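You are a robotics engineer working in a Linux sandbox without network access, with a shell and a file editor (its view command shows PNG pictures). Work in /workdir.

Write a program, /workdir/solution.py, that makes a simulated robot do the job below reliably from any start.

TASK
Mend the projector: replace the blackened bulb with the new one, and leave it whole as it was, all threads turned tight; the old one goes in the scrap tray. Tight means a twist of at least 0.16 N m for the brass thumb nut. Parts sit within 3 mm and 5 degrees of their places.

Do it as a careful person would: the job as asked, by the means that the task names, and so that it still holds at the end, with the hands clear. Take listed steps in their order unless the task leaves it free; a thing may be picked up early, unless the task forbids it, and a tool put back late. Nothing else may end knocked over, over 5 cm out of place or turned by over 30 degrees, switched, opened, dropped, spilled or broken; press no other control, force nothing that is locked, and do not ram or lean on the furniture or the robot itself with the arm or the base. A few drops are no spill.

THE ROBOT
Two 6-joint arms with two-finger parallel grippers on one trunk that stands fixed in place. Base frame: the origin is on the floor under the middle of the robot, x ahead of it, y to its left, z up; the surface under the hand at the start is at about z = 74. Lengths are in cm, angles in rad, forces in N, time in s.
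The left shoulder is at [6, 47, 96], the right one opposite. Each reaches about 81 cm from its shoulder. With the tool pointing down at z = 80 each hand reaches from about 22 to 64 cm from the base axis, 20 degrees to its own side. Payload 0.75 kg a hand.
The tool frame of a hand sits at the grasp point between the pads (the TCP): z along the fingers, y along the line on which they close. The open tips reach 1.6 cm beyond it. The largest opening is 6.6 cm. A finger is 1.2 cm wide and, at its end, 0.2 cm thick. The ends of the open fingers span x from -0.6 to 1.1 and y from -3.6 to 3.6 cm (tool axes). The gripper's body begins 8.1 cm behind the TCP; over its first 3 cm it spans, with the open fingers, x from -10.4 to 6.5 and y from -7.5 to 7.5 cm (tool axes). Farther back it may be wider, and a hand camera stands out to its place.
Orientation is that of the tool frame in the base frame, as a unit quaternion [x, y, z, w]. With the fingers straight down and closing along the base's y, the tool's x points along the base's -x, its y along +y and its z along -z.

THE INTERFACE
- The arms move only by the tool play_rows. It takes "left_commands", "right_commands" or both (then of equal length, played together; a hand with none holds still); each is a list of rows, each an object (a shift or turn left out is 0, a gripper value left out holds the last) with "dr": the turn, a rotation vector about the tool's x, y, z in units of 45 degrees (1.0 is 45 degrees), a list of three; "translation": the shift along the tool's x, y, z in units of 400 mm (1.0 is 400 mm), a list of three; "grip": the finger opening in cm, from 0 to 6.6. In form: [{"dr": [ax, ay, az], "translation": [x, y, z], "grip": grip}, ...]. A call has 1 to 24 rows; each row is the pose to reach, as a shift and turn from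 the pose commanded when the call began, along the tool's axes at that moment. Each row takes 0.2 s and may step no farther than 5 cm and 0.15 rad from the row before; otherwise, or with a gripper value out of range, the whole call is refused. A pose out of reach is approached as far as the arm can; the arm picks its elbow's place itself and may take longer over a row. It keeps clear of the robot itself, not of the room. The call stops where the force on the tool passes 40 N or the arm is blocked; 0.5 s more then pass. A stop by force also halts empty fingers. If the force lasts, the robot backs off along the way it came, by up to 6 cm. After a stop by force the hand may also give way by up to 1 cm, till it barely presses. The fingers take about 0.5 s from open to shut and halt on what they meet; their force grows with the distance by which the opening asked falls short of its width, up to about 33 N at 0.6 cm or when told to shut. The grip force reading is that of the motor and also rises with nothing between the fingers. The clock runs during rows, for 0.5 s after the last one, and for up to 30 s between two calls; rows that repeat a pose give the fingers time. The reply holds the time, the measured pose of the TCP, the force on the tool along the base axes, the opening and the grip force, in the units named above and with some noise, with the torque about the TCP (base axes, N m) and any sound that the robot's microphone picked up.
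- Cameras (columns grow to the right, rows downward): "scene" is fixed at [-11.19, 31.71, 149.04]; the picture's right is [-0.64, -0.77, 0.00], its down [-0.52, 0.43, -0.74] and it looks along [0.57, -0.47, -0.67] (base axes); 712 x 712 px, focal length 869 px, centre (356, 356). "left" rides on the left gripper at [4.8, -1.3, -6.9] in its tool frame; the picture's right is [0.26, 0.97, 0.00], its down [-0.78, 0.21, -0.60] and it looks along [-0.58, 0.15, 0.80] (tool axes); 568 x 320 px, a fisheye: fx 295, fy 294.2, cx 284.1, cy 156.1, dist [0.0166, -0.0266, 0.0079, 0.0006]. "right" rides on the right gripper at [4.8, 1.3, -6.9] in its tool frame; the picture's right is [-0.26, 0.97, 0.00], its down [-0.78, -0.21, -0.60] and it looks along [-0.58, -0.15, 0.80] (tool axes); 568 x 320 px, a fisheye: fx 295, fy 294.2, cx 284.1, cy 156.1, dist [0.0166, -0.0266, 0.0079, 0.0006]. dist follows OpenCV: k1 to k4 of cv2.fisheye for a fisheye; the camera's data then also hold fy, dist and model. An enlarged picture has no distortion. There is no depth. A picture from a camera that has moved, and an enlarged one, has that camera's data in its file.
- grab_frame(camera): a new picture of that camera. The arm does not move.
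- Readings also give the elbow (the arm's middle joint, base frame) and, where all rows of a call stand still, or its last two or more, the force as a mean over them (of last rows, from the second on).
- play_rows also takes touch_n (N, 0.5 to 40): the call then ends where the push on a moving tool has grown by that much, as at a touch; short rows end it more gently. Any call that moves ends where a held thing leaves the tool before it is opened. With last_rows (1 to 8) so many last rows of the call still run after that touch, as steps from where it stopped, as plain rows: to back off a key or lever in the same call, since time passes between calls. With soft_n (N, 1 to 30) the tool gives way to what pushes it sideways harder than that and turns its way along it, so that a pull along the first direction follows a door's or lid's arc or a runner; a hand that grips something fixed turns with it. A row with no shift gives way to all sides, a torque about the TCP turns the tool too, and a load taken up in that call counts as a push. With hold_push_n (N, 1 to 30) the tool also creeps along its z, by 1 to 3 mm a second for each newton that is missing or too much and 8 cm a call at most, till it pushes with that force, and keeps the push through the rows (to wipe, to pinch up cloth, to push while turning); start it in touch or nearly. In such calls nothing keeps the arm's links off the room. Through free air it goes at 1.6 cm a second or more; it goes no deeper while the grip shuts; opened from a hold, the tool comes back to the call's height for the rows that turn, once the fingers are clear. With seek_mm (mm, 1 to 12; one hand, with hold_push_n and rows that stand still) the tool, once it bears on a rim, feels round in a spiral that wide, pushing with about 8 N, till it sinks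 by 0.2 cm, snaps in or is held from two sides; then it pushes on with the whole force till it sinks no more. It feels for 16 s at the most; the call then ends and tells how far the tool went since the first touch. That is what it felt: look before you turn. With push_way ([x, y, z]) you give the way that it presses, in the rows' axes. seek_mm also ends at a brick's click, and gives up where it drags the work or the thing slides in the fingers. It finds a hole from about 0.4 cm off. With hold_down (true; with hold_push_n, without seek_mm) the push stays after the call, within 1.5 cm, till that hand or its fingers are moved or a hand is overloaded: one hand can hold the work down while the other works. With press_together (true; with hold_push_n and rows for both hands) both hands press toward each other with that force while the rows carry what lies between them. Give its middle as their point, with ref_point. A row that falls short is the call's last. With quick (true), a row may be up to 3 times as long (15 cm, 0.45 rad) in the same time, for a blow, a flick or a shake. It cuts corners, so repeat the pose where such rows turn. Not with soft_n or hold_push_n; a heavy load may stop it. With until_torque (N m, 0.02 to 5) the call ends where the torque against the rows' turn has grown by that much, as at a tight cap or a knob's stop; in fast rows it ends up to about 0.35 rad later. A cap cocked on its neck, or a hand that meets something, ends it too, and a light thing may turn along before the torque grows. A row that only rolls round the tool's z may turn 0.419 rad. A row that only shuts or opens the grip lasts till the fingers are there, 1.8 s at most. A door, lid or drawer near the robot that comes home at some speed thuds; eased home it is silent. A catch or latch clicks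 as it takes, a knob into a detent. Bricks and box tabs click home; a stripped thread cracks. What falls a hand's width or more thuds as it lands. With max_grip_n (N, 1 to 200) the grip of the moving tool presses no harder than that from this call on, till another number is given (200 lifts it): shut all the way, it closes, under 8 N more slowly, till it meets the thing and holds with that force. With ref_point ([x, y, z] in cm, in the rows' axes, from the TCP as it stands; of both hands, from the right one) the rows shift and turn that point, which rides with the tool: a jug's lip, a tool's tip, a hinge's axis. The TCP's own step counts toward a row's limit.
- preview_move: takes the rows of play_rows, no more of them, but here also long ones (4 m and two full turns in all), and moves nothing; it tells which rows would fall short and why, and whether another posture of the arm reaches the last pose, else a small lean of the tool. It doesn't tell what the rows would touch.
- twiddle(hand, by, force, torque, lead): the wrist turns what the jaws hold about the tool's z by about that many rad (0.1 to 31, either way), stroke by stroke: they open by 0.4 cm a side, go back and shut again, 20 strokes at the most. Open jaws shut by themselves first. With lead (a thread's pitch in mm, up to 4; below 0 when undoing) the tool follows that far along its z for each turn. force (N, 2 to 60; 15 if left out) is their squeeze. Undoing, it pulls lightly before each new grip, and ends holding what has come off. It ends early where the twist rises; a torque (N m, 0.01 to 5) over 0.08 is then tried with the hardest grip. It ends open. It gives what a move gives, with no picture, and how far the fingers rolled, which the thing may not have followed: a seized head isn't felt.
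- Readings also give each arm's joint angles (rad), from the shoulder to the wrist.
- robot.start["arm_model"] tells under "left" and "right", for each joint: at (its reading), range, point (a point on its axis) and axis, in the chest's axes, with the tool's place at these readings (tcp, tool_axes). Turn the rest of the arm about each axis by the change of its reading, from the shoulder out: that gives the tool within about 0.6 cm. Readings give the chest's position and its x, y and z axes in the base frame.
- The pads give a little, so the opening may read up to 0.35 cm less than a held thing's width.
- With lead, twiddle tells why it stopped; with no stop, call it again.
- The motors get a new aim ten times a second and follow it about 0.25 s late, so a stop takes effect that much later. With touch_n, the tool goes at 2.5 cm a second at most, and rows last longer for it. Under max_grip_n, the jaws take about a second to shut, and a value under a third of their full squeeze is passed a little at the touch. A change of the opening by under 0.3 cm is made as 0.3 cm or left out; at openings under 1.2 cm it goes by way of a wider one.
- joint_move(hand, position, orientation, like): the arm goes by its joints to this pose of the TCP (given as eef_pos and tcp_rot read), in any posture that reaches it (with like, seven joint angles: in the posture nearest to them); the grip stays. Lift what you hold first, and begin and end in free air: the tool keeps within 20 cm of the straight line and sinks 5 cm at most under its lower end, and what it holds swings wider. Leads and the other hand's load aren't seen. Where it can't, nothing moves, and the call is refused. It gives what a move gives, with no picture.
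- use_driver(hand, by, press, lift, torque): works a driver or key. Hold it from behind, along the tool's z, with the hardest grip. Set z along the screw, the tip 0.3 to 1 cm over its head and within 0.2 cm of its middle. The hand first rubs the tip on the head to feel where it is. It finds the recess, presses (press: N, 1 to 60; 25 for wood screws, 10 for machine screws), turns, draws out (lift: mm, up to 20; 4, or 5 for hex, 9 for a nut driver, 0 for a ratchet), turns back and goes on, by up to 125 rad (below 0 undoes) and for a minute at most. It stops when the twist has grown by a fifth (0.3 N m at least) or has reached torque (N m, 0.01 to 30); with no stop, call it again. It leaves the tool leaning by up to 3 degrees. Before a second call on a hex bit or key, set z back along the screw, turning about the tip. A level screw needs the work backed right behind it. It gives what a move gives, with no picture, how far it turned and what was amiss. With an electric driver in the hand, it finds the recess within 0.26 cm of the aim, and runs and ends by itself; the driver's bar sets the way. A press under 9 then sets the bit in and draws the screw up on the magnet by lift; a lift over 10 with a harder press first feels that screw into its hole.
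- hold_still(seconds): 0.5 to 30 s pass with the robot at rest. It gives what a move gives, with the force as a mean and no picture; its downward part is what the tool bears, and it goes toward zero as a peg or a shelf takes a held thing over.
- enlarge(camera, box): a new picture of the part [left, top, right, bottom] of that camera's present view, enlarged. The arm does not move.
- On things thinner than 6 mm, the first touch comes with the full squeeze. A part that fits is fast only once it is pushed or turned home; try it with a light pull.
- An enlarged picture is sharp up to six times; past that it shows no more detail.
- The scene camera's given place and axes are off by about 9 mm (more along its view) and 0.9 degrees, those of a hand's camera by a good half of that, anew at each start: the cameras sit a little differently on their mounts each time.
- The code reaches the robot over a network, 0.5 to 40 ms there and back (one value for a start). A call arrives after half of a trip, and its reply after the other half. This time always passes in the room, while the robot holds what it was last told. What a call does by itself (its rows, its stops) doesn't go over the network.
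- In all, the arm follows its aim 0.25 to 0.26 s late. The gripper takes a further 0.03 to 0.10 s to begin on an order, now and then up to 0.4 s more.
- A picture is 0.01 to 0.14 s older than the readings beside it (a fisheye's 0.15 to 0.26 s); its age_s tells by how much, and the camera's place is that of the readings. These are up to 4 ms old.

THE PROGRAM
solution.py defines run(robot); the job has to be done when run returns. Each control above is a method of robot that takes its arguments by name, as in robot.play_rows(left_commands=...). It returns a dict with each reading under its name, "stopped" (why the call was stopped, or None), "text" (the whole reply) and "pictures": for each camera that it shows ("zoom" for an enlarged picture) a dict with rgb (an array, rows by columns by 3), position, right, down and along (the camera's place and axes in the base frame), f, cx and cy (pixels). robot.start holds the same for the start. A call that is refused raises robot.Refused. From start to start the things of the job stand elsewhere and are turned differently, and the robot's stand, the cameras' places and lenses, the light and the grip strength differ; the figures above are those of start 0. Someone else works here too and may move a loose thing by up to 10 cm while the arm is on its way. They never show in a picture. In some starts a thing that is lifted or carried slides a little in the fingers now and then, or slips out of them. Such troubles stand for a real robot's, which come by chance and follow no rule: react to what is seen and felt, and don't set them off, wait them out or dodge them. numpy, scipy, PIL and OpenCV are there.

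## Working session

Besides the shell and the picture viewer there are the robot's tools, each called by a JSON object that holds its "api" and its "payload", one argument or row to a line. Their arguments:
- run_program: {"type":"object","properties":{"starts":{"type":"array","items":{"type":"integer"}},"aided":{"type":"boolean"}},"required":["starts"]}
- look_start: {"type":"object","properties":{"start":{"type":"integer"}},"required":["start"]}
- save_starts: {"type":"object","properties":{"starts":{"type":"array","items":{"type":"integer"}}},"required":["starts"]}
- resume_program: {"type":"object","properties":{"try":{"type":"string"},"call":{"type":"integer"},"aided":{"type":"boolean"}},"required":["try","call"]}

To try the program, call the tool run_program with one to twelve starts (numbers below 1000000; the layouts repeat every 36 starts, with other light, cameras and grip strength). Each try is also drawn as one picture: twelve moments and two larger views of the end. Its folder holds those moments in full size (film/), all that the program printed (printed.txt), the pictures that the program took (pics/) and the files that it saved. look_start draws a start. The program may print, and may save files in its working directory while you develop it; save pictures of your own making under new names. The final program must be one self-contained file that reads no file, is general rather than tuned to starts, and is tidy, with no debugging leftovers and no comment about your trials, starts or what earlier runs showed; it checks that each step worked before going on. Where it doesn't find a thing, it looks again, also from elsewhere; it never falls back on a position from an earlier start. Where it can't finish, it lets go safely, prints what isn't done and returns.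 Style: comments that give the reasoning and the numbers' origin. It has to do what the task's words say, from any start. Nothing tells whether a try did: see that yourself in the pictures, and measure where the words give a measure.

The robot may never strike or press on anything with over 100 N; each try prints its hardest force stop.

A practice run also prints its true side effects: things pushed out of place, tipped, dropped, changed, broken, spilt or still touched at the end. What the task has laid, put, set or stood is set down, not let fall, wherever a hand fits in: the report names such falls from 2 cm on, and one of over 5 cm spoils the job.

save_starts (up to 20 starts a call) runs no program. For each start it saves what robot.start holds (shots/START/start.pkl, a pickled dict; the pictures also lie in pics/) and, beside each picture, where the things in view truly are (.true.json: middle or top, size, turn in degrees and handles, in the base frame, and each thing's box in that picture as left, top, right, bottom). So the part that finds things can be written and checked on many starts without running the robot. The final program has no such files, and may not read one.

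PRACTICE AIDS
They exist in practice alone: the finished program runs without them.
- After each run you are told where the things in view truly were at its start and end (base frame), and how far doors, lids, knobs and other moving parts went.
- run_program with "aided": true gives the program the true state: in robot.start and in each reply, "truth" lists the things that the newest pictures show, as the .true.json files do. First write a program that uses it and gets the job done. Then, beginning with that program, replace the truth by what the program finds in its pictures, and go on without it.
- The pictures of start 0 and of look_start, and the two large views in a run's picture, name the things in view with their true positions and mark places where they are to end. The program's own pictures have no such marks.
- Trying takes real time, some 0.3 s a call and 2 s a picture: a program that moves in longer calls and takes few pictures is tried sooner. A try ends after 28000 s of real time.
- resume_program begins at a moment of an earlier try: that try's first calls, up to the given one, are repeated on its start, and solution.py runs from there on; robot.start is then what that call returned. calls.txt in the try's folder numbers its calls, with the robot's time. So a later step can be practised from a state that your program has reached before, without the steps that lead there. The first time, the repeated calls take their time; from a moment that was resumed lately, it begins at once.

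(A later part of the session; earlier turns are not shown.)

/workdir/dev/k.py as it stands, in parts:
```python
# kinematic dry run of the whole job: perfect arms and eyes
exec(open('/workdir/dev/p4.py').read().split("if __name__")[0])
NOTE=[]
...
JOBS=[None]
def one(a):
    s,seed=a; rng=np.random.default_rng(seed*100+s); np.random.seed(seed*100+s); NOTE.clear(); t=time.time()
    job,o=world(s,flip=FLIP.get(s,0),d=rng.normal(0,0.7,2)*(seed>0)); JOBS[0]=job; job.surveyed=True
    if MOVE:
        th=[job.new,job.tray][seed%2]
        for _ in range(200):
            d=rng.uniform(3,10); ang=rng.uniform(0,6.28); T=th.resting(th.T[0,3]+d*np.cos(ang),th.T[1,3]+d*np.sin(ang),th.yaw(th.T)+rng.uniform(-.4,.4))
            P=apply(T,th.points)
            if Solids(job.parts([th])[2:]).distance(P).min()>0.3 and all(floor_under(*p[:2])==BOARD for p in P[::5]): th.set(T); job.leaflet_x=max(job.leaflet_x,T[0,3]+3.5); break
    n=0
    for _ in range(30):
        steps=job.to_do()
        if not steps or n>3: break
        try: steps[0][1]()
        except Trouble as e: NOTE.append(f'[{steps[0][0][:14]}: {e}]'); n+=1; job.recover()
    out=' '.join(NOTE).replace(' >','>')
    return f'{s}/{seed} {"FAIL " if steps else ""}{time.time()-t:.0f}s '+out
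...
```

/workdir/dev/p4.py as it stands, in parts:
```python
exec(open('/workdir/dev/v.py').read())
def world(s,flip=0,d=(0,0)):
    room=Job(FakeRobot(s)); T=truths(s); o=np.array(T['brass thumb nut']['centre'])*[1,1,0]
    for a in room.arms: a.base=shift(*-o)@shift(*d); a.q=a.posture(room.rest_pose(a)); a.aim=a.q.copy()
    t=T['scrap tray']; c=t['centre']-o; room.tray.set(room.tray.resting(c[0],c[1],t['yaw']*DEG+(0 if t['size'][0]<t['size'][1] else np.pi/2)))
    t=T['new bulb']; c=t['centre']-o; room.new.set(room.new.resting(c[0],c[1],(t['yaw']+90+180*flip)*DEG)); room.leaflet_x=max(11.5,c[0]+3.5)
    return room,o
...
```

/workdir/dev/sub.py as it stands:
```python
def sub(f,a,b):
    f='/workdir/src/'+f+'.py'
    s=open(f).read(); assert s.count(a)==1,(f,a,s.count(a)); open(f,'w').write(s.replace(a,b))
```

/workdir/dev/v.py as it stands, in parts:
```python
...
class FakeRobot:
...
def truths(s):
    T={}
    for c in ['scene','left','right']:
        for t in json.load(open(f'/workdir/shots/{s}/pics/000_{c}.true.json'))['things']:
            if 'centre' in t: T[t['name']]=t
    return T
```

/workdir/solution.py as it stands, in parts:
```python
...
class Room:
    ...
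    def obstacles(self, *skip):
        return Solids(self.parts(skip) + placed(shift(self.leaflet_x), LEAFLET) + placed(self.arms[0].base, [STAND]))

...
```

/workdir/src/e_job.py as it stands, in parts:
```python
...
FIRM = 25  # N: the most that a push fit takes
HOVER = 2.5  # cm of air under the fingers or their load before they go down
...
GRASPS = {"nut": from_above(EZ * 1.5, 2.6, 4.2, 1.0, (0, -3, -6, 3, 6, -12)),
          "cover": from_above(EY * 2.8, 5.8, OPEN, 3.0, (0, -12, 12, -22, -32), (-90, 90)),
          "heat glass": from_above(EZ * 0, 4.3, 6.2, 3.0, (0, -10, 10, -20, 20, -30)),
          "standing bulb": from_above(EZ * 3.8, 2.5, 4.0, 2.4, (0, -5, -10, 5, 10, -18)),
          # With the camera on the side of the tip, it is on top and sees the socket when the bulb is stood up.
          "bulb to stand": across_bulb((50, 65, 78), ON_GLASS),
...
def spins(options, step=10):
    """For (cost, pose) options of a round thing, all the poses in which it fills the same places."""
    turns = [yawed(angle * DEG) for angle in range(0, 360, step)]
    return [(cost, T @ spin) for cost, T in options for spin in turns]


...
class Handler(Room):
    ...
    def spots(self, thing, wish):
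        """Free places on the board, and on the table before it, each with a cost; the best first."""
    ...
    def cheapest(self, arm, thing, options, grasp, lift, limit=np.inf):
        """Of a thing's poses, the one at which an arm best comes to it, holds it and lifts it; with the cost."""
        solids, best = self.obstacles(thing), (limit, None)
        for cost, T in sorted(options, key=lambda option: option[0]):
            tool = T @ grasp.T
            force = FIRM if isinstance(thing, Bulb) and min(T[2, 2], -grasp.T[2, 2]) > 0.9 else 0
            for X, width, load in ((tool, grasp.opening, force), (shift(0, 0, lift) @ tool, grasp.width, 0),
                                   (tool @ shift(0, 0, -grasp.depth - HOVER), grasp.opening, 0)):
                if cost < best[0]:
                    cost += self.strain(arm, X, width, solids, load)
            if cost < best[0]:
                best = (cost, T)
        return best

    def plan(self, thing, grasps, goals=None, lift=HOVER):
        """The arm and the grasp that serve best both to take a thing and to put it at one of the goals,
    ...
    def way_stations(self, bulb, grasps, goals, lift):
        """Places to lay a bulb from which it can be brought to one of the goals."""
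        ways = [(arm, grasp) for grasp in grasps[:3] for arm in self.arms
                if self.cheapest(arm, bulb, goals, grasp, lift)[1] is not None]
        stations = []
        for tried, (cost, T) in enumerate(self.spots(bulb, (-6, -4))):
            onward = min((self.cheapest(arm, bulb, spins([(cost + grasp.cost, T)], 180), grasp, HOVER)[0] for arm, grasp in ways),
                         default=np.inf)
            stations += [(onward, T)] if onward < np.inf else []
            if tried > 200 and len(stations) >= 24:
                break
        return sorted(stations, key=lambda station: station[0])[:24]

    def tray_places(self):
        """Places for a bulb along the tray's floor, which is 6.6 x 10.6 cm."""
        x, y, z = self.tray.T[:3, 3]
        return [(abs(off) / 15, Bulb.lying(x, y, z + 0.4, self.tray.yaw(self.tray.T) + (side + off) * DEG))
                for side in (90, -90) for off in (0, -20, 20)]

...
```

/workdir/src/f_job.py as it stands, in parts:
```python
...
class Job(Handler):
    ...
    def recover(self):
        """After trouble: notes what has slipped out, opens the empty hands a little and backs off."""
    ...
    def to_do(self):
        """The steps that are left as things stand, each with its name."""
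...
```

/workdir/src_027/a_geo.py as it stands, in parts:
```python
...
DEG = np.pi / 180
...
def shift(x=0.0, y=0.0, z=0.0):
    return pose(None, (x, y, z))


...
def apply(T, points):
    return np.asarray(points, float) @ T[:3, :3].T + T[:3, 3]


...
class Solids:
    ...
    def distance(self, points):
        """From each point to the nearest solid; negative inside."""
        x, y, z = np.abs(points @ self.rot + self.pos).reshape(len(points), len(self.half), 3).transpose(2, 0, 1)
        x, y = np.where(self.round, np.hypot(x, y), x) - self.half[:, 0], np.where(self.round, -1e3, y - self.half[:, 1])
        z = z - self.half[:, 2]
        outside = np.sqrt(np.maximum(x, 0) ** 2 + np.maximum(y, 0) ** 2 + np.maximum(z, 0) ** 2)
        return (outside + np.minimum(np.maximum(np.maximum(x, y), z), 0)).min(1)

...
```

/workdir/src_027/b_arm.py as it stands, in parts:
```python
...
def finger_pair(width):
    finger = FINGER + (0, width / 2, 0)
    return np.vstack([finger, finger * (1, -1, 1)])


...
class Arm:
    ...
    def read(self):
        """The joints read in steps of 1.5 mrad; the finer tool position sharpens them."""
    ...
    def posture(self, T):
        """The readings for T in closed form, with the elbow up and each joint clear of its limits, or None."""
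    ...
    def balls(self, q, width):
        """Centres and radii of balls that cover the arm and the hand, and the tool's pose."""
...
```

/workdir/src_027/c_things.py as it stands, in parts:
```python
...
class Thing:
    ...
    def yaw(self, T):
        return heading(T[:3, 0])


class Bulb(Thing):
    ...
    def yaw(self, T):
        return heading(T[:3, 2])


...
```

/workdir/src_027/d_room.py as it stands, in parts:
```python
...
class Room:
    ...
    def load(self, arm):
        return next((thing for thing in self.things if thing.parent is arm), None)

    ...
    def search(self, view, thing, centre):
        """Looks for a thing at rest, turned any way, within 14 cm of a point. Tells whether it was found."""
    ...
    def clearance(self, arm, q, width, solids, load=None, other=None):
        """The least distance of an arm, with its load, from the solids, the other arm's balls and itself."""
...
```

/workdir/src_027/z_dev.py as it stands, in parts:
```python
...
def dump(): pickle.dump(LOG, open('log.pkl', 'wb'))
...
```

```bash
cd /workdir; cat > /tmp/a.py <<'EOF'
exec(open('/workdir/dev/v.py').read())
for g in ([8,44,80,116,152],[26,62,98,134,170],[19,55,91,127,163]):
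    for s in g:
        T=truths(s); st=FakeRobot(s).start
        print(s, *[f"{k[:8]} {np.round(T[k]['centre'],1)} {T[k].get('yaw',0):.0f}" for k in ('brass thumb nut','scrap tray','new bulb')], np.round(st['arm_model']['left']['point'][1],1), np.round(st['arm_model']['right']['point'][1],1), st['chest position'])
EOF
python3 /tmp/a.py
```

```text
8 brass th [36.7  0.1 89.9] -90 scrap tr [ 41.9 -17.6  76.1] -78 new bulb [ 31.4 -11.1  76.3] -22 [ 6. 47.  0.] [  6. -47.   0.] [-0.0, -0.0, 96.01]
44 brass th [36.7  0.1 89.9] -90 scrap tr [ 41.9 -17.6  76.1] -78 new bulb [ 31.4 -11.1  76.3] -22 [ 6. 47.  0.] [  6. -47.   0.] [0.02, 0.0, 96.0]
80 brass th [36.7  0.1 89.9] -90 scrap tr [ 41.9 -17.6  76.1] -78 new bulb [ 31.4 -11.1  76.3] -22 [ 6. 47.  0.] [  6. -47.   0.] [-0.01, 0.01, 96.0]
116 brass th [36.7  0.1 89.9] -90 scrap tr [ 41.9 -17.6  76.1] -78 new bulb [ 31.4 -11.1  76.3] -22 [ 6. 47.  0.] [  6. -47.   0.] [-0.01, -0.0, 96.0]
152 brass th [36.7  0.1 89.9] -90 scrap tr [ 41.9 -17.6  76.1] -78 new bulb [ 31.4 -11.1  76.3] -22 [ 6. 47.  0.] [  6. -47.   0.] [-0.01, 0.0, 96.02]
26 brass th [36.7  0.1 89.9] -90 scrap tr [ 36.7 -17.8  76.1] -90 new bulb [41.8 -4.7 76.2] 77 [ 6. 47.  0.] [  6. -47.   0.] [0.0, -0.01, 95.98]
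62 brass th [36.7  0.1 89.9] -90 scrap tr [ 36.7 -17.8  76.1] -90 new bulb [41.8 -4.7 76.2] 77 [ 6. 47.  0.] [  6. -47.   0.] [0.01, 0.02, 96.01]
98 brass th [36.7  0.1 89.9] -90 scrap tr [ 36.7 -17.8  76.1] -90 new bulb [41.8 -4.7 76.2] 77 [ 6. 47.  0.] [  6. -47.   0.] [-0.0, 0.0, 95.99]
134 brass th [36.7  0.1 89.9] -90 scrap tr [ 36.7 -17.8  76.1] -90 new bulb [41.8 -4.7 76.2] 77 [ 6. 47.  0.] [  6. -47.   0.] [-0.01, -0.01, 96.0]
170 brass th [36.7  0.1 89.9] -90 scrap tr [ 36.7 -17.8  76.1] -90 new bulb [41.8 -4.7 76.2] 77 [ 6. 47.  0.] [  6. -47.   0.] [0.01, 0.0, 95.98]
19 brass th [51.7 10.1 89.9] -90 scrap tr [51.7 -7.8 76.1] -90 new bulb [61.1 10.3 76.2] 70 [ 6. 47.  0.] [  6. -47.   0.] [-0.02, 0.01, 96.0]
55 brass th [51.7 10.1 89.9] -90 scrap tr [51.7 -7.8 76.1] -90 new bulb [61.1 10.3 76.2] 70 [ 6. 47.  0.] [  6. -47.   0.] [0.0, 0.0, 96.01]
91 brass th [51.7 10.1 89.9] -90 scrap tr [51.7 -7.8 76.1] -90 new bulb [61.1 10.3 76.2] 70 [ 6. 47.  0.] [  6. -47.   0.] [0.01, -0.01, 96.01]
127 brass th [51.7 10.1 89.9] -90 scrap tr [51.7 -7.8 76.1] -90 new bulb [61.1 10.3 76.2] 70 [ 6. 47.  0.] [  6. -47.   0.] [-0.01, 0.01, 96.0]
163 brass th [51.7 10.1 89.9] -90 scrap tr [51.7 -7.8 76.1] -90 new bulb [61.1 10.3 76.2] 70 [ 6. 47.  0.] [  6. -47.   0.] [-0.01, -0.0, 96.0]
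```

```bash
cd /workdir; cat src/z_dev.py
```

```text
# ---- development only
import pickle, time as _time, copyreg, traceback
np.set_printoptions(precision=2, suppress=True, linewidth=200)
LOG = []; OFFSET = [0]; JOB = [None]; TRUTH = {}
def say(*a):
    with open('trace.txt', 'a') as f: print(f'[{len(LOG) + OFFSET[0]} {JOB[0].link.reading["time_s"] if JOB[0] and JOB[0].link.reading else 0:.0f}s]', *a, file=f)
_call = Link.call
def _logged(self, name, **kw):
    r = _call(self, name, **kw)
    d = dict(r); d['pictures'] = {c: {k: v for k, v in p.items() if k != 'rgb'} for c, p in r.get('pictures', {}).items()}
    d['est'] = {a.side: dict(T=a.T, q=a.q.copy(), mount=a.mount.copy(), width=a.width, aim=a.aim.copy()) for a in self.arms}
    d['extra'] = []
    if d['pictures']: d['things'] = [(t.name, None if t.local is None else t.T, getattr(t.parent, 'name', None) or getattr(t.parent, 'side', None)) for t in JOB[0].things]
    LOG.append((name, kw, d))
    for t in r.get('truth') or []:
        if 'centre' in t: TRUTH[t['name']] = (t, len(LOG))
    if r.get('stopped'): say('STOP', name, r['stopped'])
    for l in r['text'].splitlines():
        if l.startswith('heard'): say(l)
    return r
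Link.call = _logged
NAMES = {'projector': ('projector', (0, 9.8, 2.6)), 'cover': ('louvred cover', (0, 2.8, -4.9)), 'nut': ('brass thumb nut', (0, 0, .75)), 'heat glass': ('green heat glass', (0, 0, -4.3)),
         'old bulb': ('blackened bulb', (0, 0, 0)), 'new bulb': ('new bulb', (0, 0, 0)), 'tray': ('scrap tray', (0, 0, 1.1))}
def vs_truth(th, T=None):
    n, c = NAMES[th.name]; T = th.T if T is None else T
    if n not in TRUTH or TRUTH[n][1] < len(LOG) or not hasattr(JOB[0], 'origin'): return ''
    t = TRUTH[n][0]; p = np.array(t['centre']) - JOB[0].origin
    return f"TRUE {p} y{t['yaw']:.0f} t{t['tilt']} err {apply(T, c) - p}"
def brief(T): return f"{T[:3, 3]} rot {rotvec(T[:3, :3]) / DEG}"
def wrap(cls, name, after):
    f = getattr(cls, name)
    def g(self, *a, **k):
        t = _time.process_time(); r = f(self, *a, **k); after(self, r, _time.process_time() - t, *a, **k); return r
    setattr(cls, name, g)
def _note(th, fit, tag):
    for e in LOG[::-1]:
        if e[2]['pictures']: e[2]['extra'].append((th.name, fit.T, fit.good, fit.shown, fit.score, tag)); break
def _match(self, fit, dt, th, view, start, half, sigma):
    _note(th, fit, 'match'); say(' match', th.name, 'OK' if fit.sure else 'NO', fit.good, fit.shown, f'{fit.score:.2f}', 'd', between(start, fit.T)[3:], between(start, fit.T)[:3] / DEG, vs_truth(th, fit.T))
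wrap(Room, 'match', _match)
_fit = Room.fit; LAST = [None]
def _fit2(self, th, *a, **k):
    fit = _fit(self, th, *a, **k); LAST[0] = max([fit] + ([LAST[0]] if LAST[0] else []), key=lambda f: f.good); return fit
Room.fit = _fit2
_sl = Room.sight_load
def _sight_load(self, view, arm):
    th = self.load(arm); before = th.local; LAST[0] = None; r = _sl(self, view, arm); fit = LAST[0]; _note(th, fit, 'load'); d = between(before, th.local)
    say(' load', th.name, 'OK' if r else 'NO', fit.good, fit.shown, f'{fit.score:.2f}', 'd', d[3:], d[:3] / DEG, 'w', arm.width, vs_truth(th)); return r
Room.sight_load = _sight_load
wrap(Room, 'sight', lambda s, r, dt, view, th, half: th.parent and say(' seated', th.name, th.local[:3, 3] - th.seat[:3, 3], vs_truth(th)))
wrap(Room, 'search', lambda s, r, dt, view, th, c: say('search', th.name, r, c, f'{dt:.1f}s', brief(th.T) if r else ''))
wrap(Room, 'place_camera', lambda s, r, dt, view, half: say('camera', f'{dt:.1f}s', r and (r.good, r.shown, between(view.T, r.T)[3:], between(view.T, r.T)[:3] / DEG)))
wrap(Room, 'calibrate', lambda s, r, dt, arm, half: say('calibrated', arm.side, r, arm.faults / DEG, arm.base[:3, 3], 'resid', [np.linalg.norm(between(f.T, arm.true(q) @ arm.mount)[3:]).round(2).item() for q, f, _ in arm.sightings]))
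wrap(Arm, 'measure_mount', lambda s, r, dt: say('mount', s.side, r, s.mount[:3, 3]))
wrap(Room, 'travel', lambda s, r, dt, arm, T: say('travel', arm.side, T[:3, 3], 'q', arm.q, 'err', between(T, arm.T)[3:], f'{dt:.1f}s'))
wrap(Arm, 'advance', lambda s, r, dt, T, step=0.3: say(' advance', s.side, T[:3, 3], f'short {r:.2f}', 'F', s.force, 'err', between(T, s.T)[3:]))
wrap(Arm, 'push', lambda s, r, dt, force, **k: say(' push', s.side, force, 'at', s.T[:3, 3], 'F', s.force, 'w', s.width))
wrap(Arm, 'spin', lambda s, r, dt, reading, *a, **k: say(' spun', s.side, f'{s.q[5]:.3f} lag {s.aim[5] - s.q[5]:.3f} twist {JOB[0].twist(s):.3f}', 'F', s.force, 'w', s.width, 'pad', apply(inv(JOB[0].nut.T) @ s.T, PAD), vs_truth(JOB[0].nut)[:34]))
wrap(Handler, 'pinch', lambda s, r, dt, arm, th, g, sq: say('pinch', th.name, arm.width, 'pad in thing', apply(inv(th.T) @ arm.T, PAD)))
wrap(Handler, 'plan', lambda s, r, dt, th, *a: say('plan', th.name, f'{r.cost:.1f} {dt:.1f}s', r.arm and (r.arm.side, f'lean {angle_between(r.grasp.T[:3, 2], -EZ) / DEG:.0f}', apply(r.grasp.T, PAD))))
wrap(Job, 'comes_off', lambda s, r, dt, arm: say(' pull', r, [round(float(e[2]['est'][arm.side]['T'][2, 3]), 2) for e in LOG[-3:]], vs_truth(s.nut)))
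wrap(Job, 'wrench', lambda s, r, dt, arm: say(' wrench', f'{r:.3f}', [int(1000 * e[2][arm.side + '_wrist_torque'][2]) for e in LOG[-21:] if e[0] == 'play_rows'], 'grip', LOG[-1][2][arm.side + '_finger_force'], vs_truth(s.nut)[:30], TRUTH.get('projector', [{}])[0].get('yaw')))
_cl = Handler.check_load
def _check_load(self, arm):
    r = _cl(self, arm); th = self.load(arm); d = between(self.projector.T @ th.seat, th.T)[3:]
    if np.hypot(*d[:2]) < 1 and d[2] < 1.75: say('  height', th.name, f'{d[2]:.2f}', vs_truth(th)[:24])
    return r
Handler.check_load = _check_load
def dump(): pickle.dump(LOG, open('log.pkl', 'wb'))
def save_state(name, obj):
    link = obj.link
    robot, reading, link.robot, link.reading = link.robot, link.reading, None, None
    import io, zlib
    class P(pickle.Pickler):
        def reducer_override(self, o):
            if isinstance(o, (Grasp, Plan)): return (type(o), tuple(o))
            if isinstance(o, Thing): return (copyreg._reconstructor, (type(o), object, None), {k: v for k, v in o.__dict__.items() if k in ('name', 'parent', 'local', 'grasp', 'lost')})
            if globals().get(type(o).__name__) is type(o) and not isinstance(o, type): return (copyreg._reconstructor, (type(o), object, None), o.__dict__)
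            return NotImplemented
        def persistent_id(self, o):
            if isinstance(o, type) and globals().get(o.__name__) is o: return o.__name__
            if isinstance(o, np.ndarray) and o.size > 50000: return (o.shape, o.dtype.str)
    f = io.BytesIO(); P(f).dump(obj); open(f'{name}_{len(LOG) + OFFSET[0]}.state', 'wb').write(zlib.compress(f.getvalue()))
    link.robot, link.reading = robot, reading
def load_state(robot, blob, n):
    import io, zlib, base64
    class U(pickle.Unpickler):
        def persistent_load(self, p): return globals()[p] if isinstance(p, str) else np.zeros(p[0], p[1])
    job = U(io.BytesIO(zlib.decompress(base64.b64decode(blob)))).load()
    for t, fresh in [(t, f) for t in job.things for f in make_things() if f.name == t.name]:
        for k, v in fresh.__dict__.items(): t.__dict__.setdefault(k, v)
    job.link.robot = robot; job.link.reading = robot.start; OFFSET[0] = n
    return job
_run, _Job, _attempt = run, Job, attempt
ORDER = ['calib', 'find the', 'unscrew', 'set the nut', 'set the cover', 'set the heat', 'pull', 'lay', 'stand', 'press', 'put the heat', 'put the cover', 'put the nut', 'turn', '']
SEEN = set()
class Enough(BaseException): pass
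def attempt(job, name, step):
    i = [name.startswith(o) for o in ORDER].index(True)
    if i not in SEEN: save_state(f's{i}', job); SEEN.add(i)
    if i >= globals().get('UNTIL', 99): raise Enough
    say('=====', i, name); dump()
    def logged():
        try: step()
        except Trouble as e: say('TROUBLE', e); raise
        except Exception: say('TROUBLE', traceback.format_exc()); raise
    return _attempt(job, name, logged)
def run(robot):
    job = JOB[0] = load_state(robot, BLOB, NCALL) if 'BLOB' in globals() else Job(robot)
    for t in robot.start.get('truth') or []:
        if 'nut' in t['name'] and 'centre' in t and not hasattr(job, 'origin'): job.origin = np.array(t['centre']) * [1, 1, 0]
    if 'FIX' in globals(): exec(FIX)
    job.__class__.__new__ = lambda cls, *a: job if a else object.__new__(cls); job.__class__.__init__ = lambda *a: None
    try: _run(robot)
    except Enough: print('stopped early')
    except Exception: say(traceback.format_exc()); raise
    finally: dump()
```

```bash
cd /workdir; cat > /tmp/a.py <<'EOF'
exec(open('/workdir/dev/v.py').read())
import re
rows=[]
for f in sorted(glob.glob('/workdir/runs/02[0-2]_*/trace.txt')):
    s=int(re.search(r'start(\d+)',f).group(1)); o=np.array(truths(s%36)['brass thumb nut']['centre'])*[1,1,0]
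    r={}
    for l in open(f):
        m=re.search(r'calibrated (\w+) True \[(.*?)\] \[(.*?)\]',l)
        if m: r[m.group(1)]=(np.array(m.group(2).split(),float),np.array(m.group(3).split(),float)+o)
    if len(r)==2: rows.append(r)
print(len(rows))
for side in ('left','right'):
    B=np.array([r[side][1] for r in rows]); F=np.array([r[side][0] for r in rows])
    print(side,'base',B.mean(0),B.std(0),np.abs(B).max(0)); print(' faults',F.mean(0),F.std(0))
EOF
python3 /tmp/a.py
```

```text
36
left base [-0.16 -0.18 -0.03] [0.64 0.27 0.14] [1.31 0.73 0.28]
 faults [ 0.04 -0.62  0.28  0.53 -0.03  0.32  0.12  0.05 -0.08] [0.22 0.45 0.28 2.51 1.35 1.56 0.26 0.13 0.11]
right base [-0.85  0.46  0.07] [0.6  0.47 0.18] [2.27 1.84 0.51]
 faults [ 0.15 -0.14  0.14 -0.93 -0.66 -2.45 -0.21  0.1   0.11] [0.24 0.63 0.31 2.22 1.62 2.14 0.52 0.15 0.21]
```

```bash
cd /workdir; cat > dev/bank.py <<'EOF'
# bank of real calibrations for dry runs
exec(open('/workdir/dev/v.py').read())
import re,io,zlib
class U(pickle.Unpickler):
    def persistent_load(self,p): return globals()[p] if isinstance(p,str) else np.zeros(p[0],p[1])
out=[]
for f in sorted(glob.glob('/workdir/runs/02[0-2]_*/s2_*.state')):
    s=int(re.search(r'start(\d+)',f).group(1)); o=np.array(truths(s%36)['brass thumb nut']['centre'])*[1,1,0]
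    j=U(io.BytesIO(zlib.decompress(open(f,'rb').read()))).load()
    out.append([(a.base@shift(*o),a.faults,a.mount) for a in j.arms]+[o])
pickle.dump(out,open('/workdir/dev/bank.pkl','wb')); print(len(out))
M=np.array([[a[2][:3,3] for a in r[:2]] for r in out]); print(M.mean(0),M.std(0))
EOF
python3 dev/bank.py
python3 - <<'EOF'
p='/workdir/dev/p4.py'; s=open(p).read()
s=s.replace("def world(s,flip=0,d=(0,0)):","BANK=pickle.load(open('/workdir/dev/bank.pkl','rb'))\ndef world(s,flip=0,d=(0,0),cal=None):")
s=s.replace("    for a in room.arms: a.base=shift(*-o)@shift(*d); a.q","    near=sorted(BANK,key=lambda r:np.linalg.norm(r[2]-o))\n    for i,a in enumerate(room.arms):\n        a.base=shift(*-o)@shift(*d)\n        if cal is not None: D,a.faults,a.mount=near[cal][i]; a.base=D@a.base\n        a.q")
open(p,'w').write(s)
p='/workdir/dev/k.py'; s=open(p).read()
s=s.replace("d=rng.normal(0,0.7,2)*(seed>0))","cal=seed-1 if seed else None)")
open(p,'w').write(s)
EOF
OMP_NUM_THREADS=1 timeout 560 python3 dev/k.py 0,1,2,3,4,5 8 26 19 | cut -c1-200
```

```text
36
[[ 4.84 -1.3  -6.69]
 [ 4.91  1.35 -6.99]] [[0.37 0.27 0.43]
 [0.41 0.31 0.48]]
8/0 FAIL 27s nut:L>(-7,36) cov:L>(3,36) hea:L>(-7,30) old:L>(-12,36) [lay the old bu: neither hand can get at the old bulb] [lay the old bu: neither hand can get at the old bulb] [lay the old bu: neit
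26/0 FAIL 29s nut:L>(-7,36) cov:L>(1,31) hea:L>(-7,30) old:L>(-12,36) old:L>(-7,-9) old:R>(-0,-18) [stand the new : neither hand can get at the new bulb] [stand the new : neither hand can get at the n
19/0 17s nut:L>(-7,36) cov:L>(3,30) hea:L>(-7,30) old:L>(-0,-18) new:L>(-13,-3) new:L new:L hea:L cov:L nut:L
8/1 FAIL 28s nut:L>(-7,36) cov:L>(1,31) hea:L>(-7,30) old:L>(-12,36) [lay the old bu: neither hand can get at the old bulb] [lay the old bu: neither hand can get at the old bulb] [lay the old bu: neit
26/1 FAIL 30s nut:L>(-7,36) cov:L>(1,31) hea:L>(-7,30) old:L>(-12,36) old:L>(-7,-9) old:R>(-0,-18) [stand the new : neither hand can get at the new bulb] [stand the new : neither hand can get at the n
19/1 FAIL 18s nut:L>(-7,36) cov:L>(5,35) hea:L>(-13,30) old:L>(-0,-18) [stand the new : neither hand can get at the new bulb] [stand the new : neither hand can get at the new bulb] [stand the new : ne
8/2 FAIL 28s nut:L>(-7,36) cov:L>(1,31) hea:L>(-7,30) old:L>(-12,36) [lay the old bu: neither hand can get at the old bulb] [lay the old bu: neither hand can get at the old bulb] [lay the old bu: neit
26/2 FAIL 30s nut:L>(-7,36) cov:L>(1,31) hea:L>(-7,30) old:L>(-12,36) old:L>(-7,-9) old:R>(-0,-18) [stand the new : neither hand can get at the new bulb] [stand the new : neither hand can get at the n
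19/2 FAIL 19s nut:L>(-7,36) cov:L>(5,35) hea:L>(-13,30) old:L>(-0,-18) [stand the new : neither hand can get at the new bulb] [stand the new : neither hand can get at the new bulb] [stand the new : ne
8/3 FAIL 28s nut:L>(-7,36) cov:L>(1,31) hea:L>(-7,30) old:L>(-12,36) [lay the old bu: neither hand can get at the old bulb] [lay the old bu: neither hand can get at the old bulb] [lay the old bu: neit
26/3 FAIL 30s nut:L>(-7,36) cov:L>(1,31) hea:L>(-7,30) old:L>(-12,36) old:L>(-7,-9) old:R>(-0,-18) [stand the new : neither hand can get at the new bulb] [stand the new : neither hand can get at the n
19/3 FAIL 19s nut:L>(-7,36) cov:L>(5,35) hea:L>(-13,30) old:L>(-0,-18) [stand the new : neither hand can get at the new bulb] [stand the new : neither hand can get at the new bulb] [stand the new : ne
8/4 FAIL 28s nut:L>(-7,36) cov:L>(1,31) hea:L>(-7,30) old:L>(-12,36) [lay the old bu: neither hand can get at the old bulb] [lay the old bu: neither hand can get at the old bulb] [lay the old bu: neit
26/4 FAIL 32s nut:L>(-7,36) cov:L>(1,31) hea:L>(-7,30) old:L>(-12,36) old:L>(-7,-9) old:R>(-0,-18) [stand the new : neither hand can get at the new bulb] [stand the new : neither hand can get at the n
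19/4 FAIL 18s nut:L>(-6,36) cov:L>(5,35) hea:L>(-13,30) old:L>(-0,-18) [stand the new : neither hand can get at the new bulb] [stand the new : neither hand can get at the new bulb] [stand the new : ne
8/5 FAIL 27s nut:L>(-7,36) cov:L>(1,31) hea:L>(-7,30) old:L>(-12,36) [lay the old bu: neither hand can get at the old bulb] [lay the old bu: neither hand can get at the old bulb] [lay the old bu: neit
26/5 FAIL 29s nut:L>(-7,36) cov:L>(1,31) hea:L>(-7,30) old:L>(-12,36) old:L>(-7,-9) old:R>(-0,-18) [stand the new : neither hand can get at the new bulb] [stand the new : neither hand can get at the n
19/5 15s nut:L>(-7,36) cov:L>(5,35) hea:L>(-13,30) old:L>(-0,-18) new:L>(-14,-3) new:L new:L hea:L cov:L nut:L
```

```bash
cd /workdir; cat > /tmp/e1.py <<'EOF'
exec(open('dev/sub.py').read())
sub('e_job','''        stations = []
        for tried, (cost, T) in enumerate(self.spots(bulb, (-6, -4))):
            onward = min((self.cheapest(arm, bulb, spins([(cost + grasp.cost, T)], 180), grasp, HOVER)[0] for arm, grasp in ways),
                         default=np.inf)
            stations += [(onward, T)] if onward < np.inf else []
            if tried > 200 and len(stations) >= 24:
                break
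        return sorted(stations, key=lambda station: station[0])[:24]
''','''        stations = []
        for cost, T in self.spots(bulb, (-6, -4)):
            onward = [self.cheapest(arm, bulb, spins([(cost + grasp.cost, T)], 180), grasp, HOVER)[0] for arm, grasp in ways]
            stations.append((min(onward, default=np.inf), T))
        return [station for station in stations if station[0] < np.inf]
''')
sub('e_job','''            tool = T @ grasp.T
            force = FIRM''','''            if cost >= best[0]:
                break
            tool = T @ grasp.T
            force = FIRM''')
EOF
python3 /tmp/e1.py; OMP_NUM_THREADS=1 timeout 570 python3 dev/k.py 0,1,2,3 8 26 19 | cut -c1-200
```

```text
8/0 FAIL 28s nut:L>(-7,36) cov:L>(3,36) hea:L>(-7,30) old:L>(-12,36) [lay the old bu: neither hand can get at the old bulb] [lay the old bu: neither hand can get at the old bulb] [lay the old bu: neit
26/0 FAIL 30s nut:L>(-7,36) cov:L>(1,31) hea:L>(-7,30) old:L>(-12,36) old:L>(-7,-9) old:R>(-0,-18) [stand the new : neither hand can get at the new bulb] [stand the new : neither hand can get at the n
19/0 17s nut:L>(-7,36) cov:L>(3,30) hea:L>(-7,30) old:L>(-0,-18) new:L>(-13,-3) new:L new:L hea:L cov:L nut:L
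8/1 FAIL 27s nut:L>(-7,36) cov:L>(1,31) hea:L>(-7,30) old:L>(-12,36) [lay the old bu: neither hand can get at the old bulb] [lay the old bu: neither hand can get at the old bulb] [lay the old bu: neit
26/1 FAIL 28s nut:L>(-7,36) cov:L>(1,31) hea:L>(-7,30) old:L>(-12,36) old:L>(-7,-9) old:R>(-0,-18) [stand the new : neither hand can get at the new bulb] [stand the new : neither hand can get at the n
19/1 FAIL 17s nut:L>(-7,36) cov:L>(5,35) hea:L>(-13,30) old:L>(-0,-18) [stand the new : neither hand can get at the new bulb] [stand the new : neither hand can get at the new bulb] [stand the new : ne
8/2 FAIL 25s nut:L>(-7,36) cov:L>(1,31) hea:L>(-7,30) old:L>(-12,36) [lay the old bu: neither hand can get at the old bulb] [lay the old bu: neither hand can get at the old bulb] [lay the old bu: neit
26/2 FAIL 27s nut:L>(-7,36) cov:L>(1,31) hea:L>(-7,30) old:L>(-12,36) old:L>(-7,-9) old:R>(-0,-18) [stand the new : neither hand can get at the new bulb] [stand the new : neither hand can get at the n
19/2 FAIL 17s nut:L>(-7,36) cov:L>(5,35) hea:L>(-13,30) old:L>(-0,-18) [stand the new : neither hand can get at the new bulb] [stand the new : neither hand can get at the new bulb] [stand the new : ne
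8/3 FAIL 25s nut:L>(-7,36) cov:L>(1,31) hea:L>(-7,30) old:L>(-12,36) [lay the old bu: neither hand can get at the old bulb] [lay the old bu: neither hand can get at the old bulb] [lay the old bu: neit
26/3 FAIL 27s nut:L>(-7,36) cov:L>(1,31) hea:L>(-7,30) old:L>(-12,36) old:L>(-7,-9) old:R>(-0,-18) [stand the new : neither hand can get at the new bulb] [stand the new : neither hand can get at the n
19/3 FAIL 17s nut:L>(-7,36) cov:L>(5,35) hea:L>(-13,30) old:L>(-0,-18) [stand the new : neither hand can get at the new bulb] [stand the new : neither hand can get at the new bulb] [stand the new : ne
```

```bash
cd /workdir; for r in 022_start80 022_start98; do echo $r; grep -E "=====|plan|pinch|advance|TROUBLE" runs/$r/trace.txt | awk '/===== 6/{p=1} /===== 9/{p=0} p' | cut -c1-130; done; diff src_027/e_job.py src_021/e_job.py | head -40
```

```text
022_start80
[258 485s] ===== 6 pull the old bulb
[258 485s] plan old bulb 2.3 0.4s ('left', 'lean 1', array([-0. ,  0. ,  1.4]))
[277 524s]  advance right [-2.68 -1.99 80.13] short 0.93 F [-1.  -1.6  9.3] err [0.15 0.3  0.91]
[278 526s] plan old bulb inf 1.1s None
[278 526s] plan old bulb 2.3 0.3s ('left', 'lean 1', array([0. , 0. , 1.4]))
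[293 549s]  advance left [-0.36  3.94 87.12] short -0.22 F [ 0.7 -0.8  2.2] err [-0.12  0.2  -0.22]
[294 550s] pinch old bulb 2.35 pad in thing [-0.04  0.24  0.99]
[305 569s] ===== 7 lay the old bulb in the tray
[318 606s]  advance left [-12.39  37.82  77.41] short 0.85 F [-0.2  2.3  7.3] err [ 0.09 -0.01  0.85]
[325 620s] plan old bulb inf 0.9s None
[325 620s] plan old bulb 9.6 1.3s ('left', 'lean 60', array([0.17, 0.25, 0.2 ]))
[338 650s]  advance left [-12.16  36.49  76.56] short 0.02 F [0.2 0.7 0.7] err [-0.07 -0.11  0.11]
[339 651s] pinch old bulb 2.38 pad in thing [0.1  0.3  0.07]
[351 679s]  advance left [-13.4    5.4   75.86] short 0.82 F [-4.3  8.7  9.6] err [ 0.1  -0.02  0.82]
[355 684s] plan old bulb 5.7 1.2s ('right', 'lean 75', array([0.23, 0.21, 2.25]))
[371 720s]  advance right [-11.9    5.03  76.52] short 0.03 F [-2.1 -3.9  1. ] err [ 0.13 -0.11 -0.01]
[372 721s] pinch old bulb 2.38 pad in thing [0.27 0.22 2.4 ]
[387 752s]  advance right [  2.37 -18.25  77.  ] short 0.71 F [-1.7 -1.2  9.7] err [-0.03  0.23  0.7 ]
[395 764s] ===== 8 stand the new bulb in the socket
[395 764s] plan new bulb 7.6 0.6s ('right', 'lean 65', array([ 0.08, -0.3 ,  0.22]))
[395 764s] plan new bulb 6.7 3.9s ('right', 'lean 90', array([ 0.2, -0. , -0.9]))
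[410 792s]  advance right [ -5.79 -11.6   77.62] short -0.09 F [-1.3 -0.7  2.1] err [-0.11 -0.06 -0.09]
[411 794s] pinch new bulb 2.38 pad in thing [ 0.28  0.08 -0.97]
[424 813s]  advance right [-6.51 -8.87 76.63] short 0.91 F [-4.7 -8.4  9.1] err [0.1  0.16 0.9 ]
[428 818s] plan new bulb 3.3 0.7s ('right', 'lean 65', array([ 0.18, -0.03,  0.22]))
[443 848s]  advance right [-6.8  -9.96 77.57] short 0.12 F [-2.1 -2.2  2.5] err [0.24 0.08 0.13]
[444 850s] pinch new bulb 2.35 pad in thing [0.04 0.27 0.07]
[456 871s]  advance right [-0.44  2.82 86.38] short -0.05 F [-0.2 -0.5  2.1] err [-0.02  0.01 -0.05]
[468 885s]  advance right [-0.42  2.86 84.01] short 0.73 F [-1.6 -2.7  6.6] err [0.05 0.09 0.73]
022_start98
[250 472s] ===== 6 pull the old bulb
[250 472s] plan old bulb 2.3 0.4s ('left', 'lean 1', array([ 0. , -0. ,  1.4]))
[264 503s]  advance right [-2.05 -1.8  80.14] short 1.02 F [-1.8 -2.5  7. ] err [0.18 0.25 1.  ]
[265 505s] plan old bulb inf 1.2s None
[265 505s] plan old bulb 2.3 0.3s ('left', 'lean 1', array([-0. ,  0. ,  1.4]))
[280 529s]  advance left [-0.15  3.84 87.14] short -0.19 F [ 0.9 -1.1  2. ] err [ 0.12 -0.09 -0.19]
[281 531s] pinch old bulb 2.37 pad in thing [-0.06 -0.16  1.17]
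[288 543s] ===== 7 lay the old bulb in the tray
[301 579s]  advance left [-12.59  38.09  77.68] short 0.75 F [-0.7  1.4  9.5] err [0.1  0.01 0.75]
[308 593s] plan old bulb inf 1.1s None
[308 593s] plan old bulb 8.4 1.5s ('left', 'lean 75', array([ 0.19, -0.  ,  1.45]))
[320 620s]  advance left [-12.05  37.86  76.6 ] short 0.01 F [1.4 0.3 3.5] err [-0.01  0.02  0.01]
[321 621s] pinch old bulb 2.39 pad in thing [0.24 0.04 1.39]
[332 645s]  advance left [-6.73 -7.23 76.75] short 1.01 F [-1.3  5.4  7. ] err [ 0.14 -0.06  1.02]
[336 650s] plan old bulb 2.8 1.9s ('right', 'lean 90', array([0.2, 0. , 0.3]))
[354 685s]  advance right [-6.48 -8.16 77.56] short -0.02 F [-3.4 -3.6  2.1] err [ 0.05  0.12 -0.02]
[355 687s] pinch old bulb 2.37 pad in thing [ 0.18 -0.15  0.49]
[366 704s]  advance right [  0.07 -17.93  77.07] short 0.81 F [ 1.   0.8 11.4] err [0.14 0.24 0.8 ]
[374 716s] ===== 8 stand the new bulb in the socket
[374 716s] plan new bulb inf 0.2s None
[374 716s] plan new bulb 8.6 1.1s ('right', 'lean 90', array([0.2 , 0.03, 1.5 ]))
[384 737s]  advance right [ 5.98 -5.39 77.54] short -0.05 F [-6.1 -5.7  0.9] err [ 0.04  0.   -0.05]
[385 739s] pinch new bulb 2.42 pad in thing [0.21 0.14 1.5 ]
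[401 765s]  advance right [-12.57  -3.79  75.67] short 0.84 F [-3.6 -9.1 11.7] err [0.14 0.19 0.82]
[405 769s] plan new bulb 3.6 0.6s ('right', 'lean 65', array([ 0.18, -0.  ,  1.42]))
[421 793s]  advance right [-12.22  -4.08  76.59] short -0.01 F [-3.  -5.4  1.9] err [-0.11 -0.13  0.01]
[422 794s] pinch new bulb 2.37 pad in thing [ 0.19 -0.12  1.37]
[437 817s]  advance right [-0.26  3.16 87.71] short -0.02 F [ 2.7  1.4 -0.3] err [ 0.04  0.01 -0.02]
[448 834s]  advance right [-0.29  3.15 85.19] short 0.89 F [-4.2 -8.   8.7] err [0.05 0.07 0.89]
40,41c40
<           "lying bulb": across_bulb([s * a for a in (40, 50, 60, 75, 90, 105, 120, 130, 140) for s in (1, -1)],
<                                     ON_GLASS + [(2.3, 2.5), (-3.1, 1.5)])}
---
>           "lying bulb": across_bulb([s * a for a in (60, 75, 90, 105, 120) for s in (1, -1)], ON_GLASS + [(2.3, 2.5), (-3.1, 1.5)])}
204,208d202
<     def best_goal(self, arm, goals, lift):
<         """The best of the goals for the load as it is held, or None."""
<         thing = self.load(arm)
<         return self.cheapest(arm, thing, goals, thing.grasp._replace(T=inv(thing.local)), lift)[1]
< 
211c205,206
<         thing, goal = self.load(arm), self.best_goal(arm, goals, lift)
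---
>         thing = self.load(arm)
>         _, goal = self.cheapest(arm, thing, goals, thing.grasp._replace(T=inv(thing.local)), lift)
```

```bash
cd /workdir; cat > dev/k2.py <<'EOF'
# dry run up to the first trouble; leaves job
src=open('/workdir/dev/k.py').read().split('def one(a)')[0]; exec(src)
def upto(s,cal=None,stop=None):
    job,o=world(s,cal=cal); JOBS[0]=job; job.surveyed=True; np.random.seed(0); NOTE.clear()
    while job.to_do():
        name,step=job.to_do()[0]
        if stop and name.startswith(stop): break
        try: step()
        except Trouble as e: print(name,e); job.recover(); break
    print(' '.join(NOTE)); return job
def why(job,arm,T,width,solids):
    if T[2,2]>=0: return 'up'
    if solids.distance(apply(T, finger_pair(width)[::3])).min()<=0.1: return 'finger'
    q=arm.posture(T)
    if q is None:
        lim=arm.limits.copy(); arm.limits=lim+[-9,9]; q=arm.posture(T); arm.limits=lim
        return 'far' if q is None else 'joint%d%s'%(np.minimum(q-lim[:,0],lim[:,1]-q).argmin(),'-' if (q-lim[:,0]).min()<0 else '+')
    c,r,_=arm.balls(q,width); d=solids.distance(c)-r; i=d.argmin()
    if d[i]<=0.1: return f'ball{r[i]}'
    return 'ok' if job.clearance(arm,q,width,solids)>0.1 else 'self'
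EOF
cat > /tmp/a.py <<'EOF'
exec(open('/workdir/dev/k2.py').read())
job=upto(8); b=job.old; print(b.T, job.new.T[:3,3], job.tray.T[:3,3])
st=job.way_stations(b,GRASPS['lying bulb'],spins(job.tray_places()),HOVER+1.5); print(len(st))
print([(round(c,1),*T[:2,3].round().tolist(),round(b.yaw(T)/DEG)) for c,T in sorted(st,key=lambda s:s[0])[:60]])
p=job.plan(b,GRASPS['lying bulb']); print(p.cost,p.arm and p.arm.side)
for g in GRASPS['lying bulb'][:8]: print(g.cost, g.T[:3,2], [job.cheapest(a,b,spins(job.tray_places()),g,4)[0] for a in job.arms])
EOF
OMP_NUM_THREADS=1 python3 /tmp/a.py
```

```text
lay the old bulb in the tray neither hand can get at the old bulb
nut:L >(-7,36) cov:L >(3,36) hea:L >(-7,30) old:L >(-12,36)
[[  0.    -0.71   0.71 -12.21]
 [  0.     0.71   0.71  36.29]
 [ -1.     0.     0.    75.25]
 [  0.     0.     0.     1.  ]] [ -5.3  -11.2   76.25] [  5.2 -17.7  75. ]
0
[]
1.8376146364693782 left
0.075 [-0.97  0.   -0.26] [inf, np.float64(1.3917952311172481)]
0.075 [ 0.97  0.   -0.26] [inf, np.float64(1.445077200786785)]
0.3 [-0.87  0.   -0.5 ] [inf, np.float64(2.37604407971179)]
0.3 [ 0.87  0.   -0.5 ] [inf, np.float64(2.638119113504353)]
0.45 [-1.  0. -0.] [inf, np.float64(1.2001945675416144)]
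0.45 [ 1.  0. -0.] [inf, np.float64(1.2063986286980108)]
0.55 [-0.77  0.   -0.64] [inf, np.float64(2.2362464950034355)]
0.55 [ 0.77  0.   -0.64] [inf, np.float64(2.8585158324316966)]
```

```bash
cd /workdir; cat > /tmp/a.py <<'EOF'
exec(open('/workdir/dev/k2.py').read())
job=upto(8); b=job.old
sp=job.spots(b,(-6,-4)); print(len(sp)); S=job.obstacles(b); R=job.arms[1]
g=GRASPS['lying bulb'][0]
print(Counter((round(T[1,3]),why(job,R,X@g.T,g.opening,S)) for c,T in sp for _,X in spins([(0,T)],180) if T[1,3]<0))
c,T=[s for s in sp if s[1][1,3]<-15][0]; print(T)
for _,X in spins([(0,T)],180): print(apply(X@g.T,finger_pair(g.opening))[:,2].min())
EOF
OMP_NUM_THREADS=1 python3 /tmp/a.py; diff src_021/e_job.py src/e_job.py | head -80; grep -n "def across_bulb" -A8 runs/022_start80/solution.py;  grep -n "def way_stations" -A12 runs/022_start80/solution.py
```

```text
lay the old bulb in the tray neither hand can get at the old bulb
nut:L >(-7,36) cov:L >(3,36) hea:L >(-7,30) old:L >(-12,36)
79
Counter({(-3, 'up'): 4, (-3, 'finger'): 4, (-6, 'up'): 4, (-6, 'finger'): 4, (-9, 'up'): 4, (-9, 'finger'): 4, (-12, 'up'): 4, (-12, 'finger'): 4, (-15, 'up'): 4, (-15, 'finger'): 4, (-18, 'up'): 4, (-18, 'finger'): 4, (0, 'up'): 2, (0, 'finger'): 2})
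[[ -0.     1.    -0.   -12.5 ]
 [ -0.    -0.    -1.   -15.41]
 [ -1.     0.     0.    75.25]
 [  0.     0.     0.     1.  ]]
65.86210340395455
74.83081272956203
40c40,41
<           "lying bulb": across_bulb([s * a for a in (60, 75, 90, 105, 120) for s in (1, -1)], ON_GLASS + [(2.3, 2.5), (-3.1, 1.5)])}
---
>           "lying bulb": across_bulb([s * a for a in (40, 50, 60, 75, 90, 105, 120, 130, 140) for s in (1, -1)],
>                                     ON_GLASS + [(2.3, 2.5), (-3.1, 1.5)])}
61c62
<         standing = Solids(self.parts([thing])[2:])
---
>         standing = Solids(self.parts([thing])[2:] + placed(self.arms[0].base, [STAND]))
63c64
<         for x, y in itertools.product((-14, -6.5, -3, 0, 3, 6), np.arange(-18, 37, 3)):
---
>         for x, y in itertools.product((-14, -12.5, -6.5, -4.7, -3, 0, 3, 6), np.arange(-18, 37, 3)):
88a90,91
>             if cost >= best[0]:
>                 break
120c123
<         for cost, T in self.spots(bulb, (-6, -4))[:160]:
---
>         for cost, T in self.spots(bulb, (-6, -4)):
123c126
<         return sorted((station for station in stations if station[0] < np.inf), key=lambda station: station[0])[:24]
---
>         return [station for station in stations if station[0] < np.inf]
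202a206,210
>     def best_goal(self, arm, goals, lift):
>         """The best of the goals for the load as it is held, or None."""
>         thing = self.load(arm)
>         return self.cheapest(arm, thing, goals, thing.grasp._replace(T=inv(thing.local)), lift)[1]
> 
205,206c213
<         thing = self.load(arm)
<         _, goal = self.cheapest(arm, thing, goals, thing.grasp._replace(T=inv(thing.local)), lift)
---
>         thing, goal = self.load(arm), self.best_goal(arm, goals, lift)
1315:def across_bulb(leans, places):
1316-    """Grasps across a bulb, 3 mm behind the fingertips, at places (z, width) along it. Going
1317-    down a little to one side lets a finger into a narrow gap; the bulb just rolls over to it."""
1318-    return sorted((Grasp(abs(abs(lean) - 72) / 40 + abs(z - 0.3) / 2 + 3 * abs(side),
1319-                         pads_at((0, side, z), 0, lean * DEG) @ shift(0, 0, 0.2), width, width + 1.0 - abs(side), 1.6)
1320-                   for lean in leans for z, width in places for side in (0, -0.25, 0.25)), key=lambda grasp: grasp.cost)
1321-
1322-
1323-ON_GLASS = [(0.3, 2.5), (1.5, 2.5), (-0.9, 2.5)]
1405:    def way_stations(self, bulb, grasps, goals, lift):
1406-        """Places to lay a bulb from which it can be brought to one of the goals."""
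1407-        ways = [(arm, grasp) for grasp in grasps[:3] for arm in self.arms
1408-                if self.cheapest(arm, bulb, goals, grasp, lift)[1] is not None]
1409-        stations = []
1410-        for cost, T in self.spots(bulb, (-6, -4))[:160]:
1411-            onward = [self.cheapest(arm, bulb, spins([(cost + grasp.cost, T)], 180), grasp, HOVER)[0] for arm, grasp in ways]
1412-            stations.append((min(onward, default=np.inf), T))
1413-        return sorted((station for station in stations if station[0] < np.inf), key=lambda station: station[0])[:24]
1414-
1415-    def tray_places(self):
1416-        """Places for a bulb along the tray's floor, which is 6.6 x 10.6 cm."""
1417-        x, y, z = self.tray.T[:3, 3]
```

{"api": "look_start", "payload": {
  "start": 8
}}

```text
time_s: 0.0
left_eef_pos: [32.7, 13.27, 103.43]
left_tcp_rot: [0.002, 1.0, 0.005, -0.005]
left_contact_force: [-0.5, 0.7, 0.8]
left_wrist_torque: [0.01, 0.0, 0.01]
left_gripper_width: 6.6
left_finger_force: 0.0
left_joint angles: [0.901, 0.255, 0.0, 1.319, 0.002, 1.583, 0.897]
left_elbow: [14.29, 36.49, 123.52]
right_eef_pos: [31.63, -15.43, 103.43]
right_tcp_rot: [-0.002, 1.0, -0.005, -0.006]
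right_contact_force: [0.4, -0.7, -0.2]
right_wrist_torque: [0.02, -0.03, -0.02]
right_gripper_width: 6.6
right_finger_force: 0.1
right_joint angles: [0.887, 0.173, 0.0, 1.436, 0.003, 1.548, 0.881]
right_elbow: [13.0, -38.49, 124.49]
chest position: [-0.0, -0.0, 96.01]
chest axes: [[1.0, 0.0, 0.0], [0.0, 1.0, 0.0], [0.0, 0.0, 1.0]]
pictures: runs/029_start8/pics/000_scene.png, runs/029_start8/pics/000_right.png, runs/029_start8/pics/000_left.png
```

```bash
cd /workdir; ls runs/022_start80 runs/027_start97 runs/027_start97/film 2>/dev/null
```

```text
runs/022_start80:
calls.txt
film.png
log.pkl
printed.txt
s0_0.state
s10_493.state
s11_550.state
s12_626.state
s13_685.state
s14_838.state
s1_43.state
s2_47.state
s3_172.state
s4_186.state
s5_221.state
s6_258.state
s7_305.state
s8_395.state
s9_471.state
solution.py
trace.txt

runs/027_start97:
calls.txt
film
film.png
log.pkl
pics
printed.txt
s0_0.state
s1_40.state
solution.py
trace.txt

runs/027_start97/film:
00_0s.png
01_9s.png
02_16s.png
03_24s.png
04_32s.png
05_41s.png
06_53s.png
07_64s.png
08_69s.png
09_76s.png
10_85s.png
11_88s.png
```

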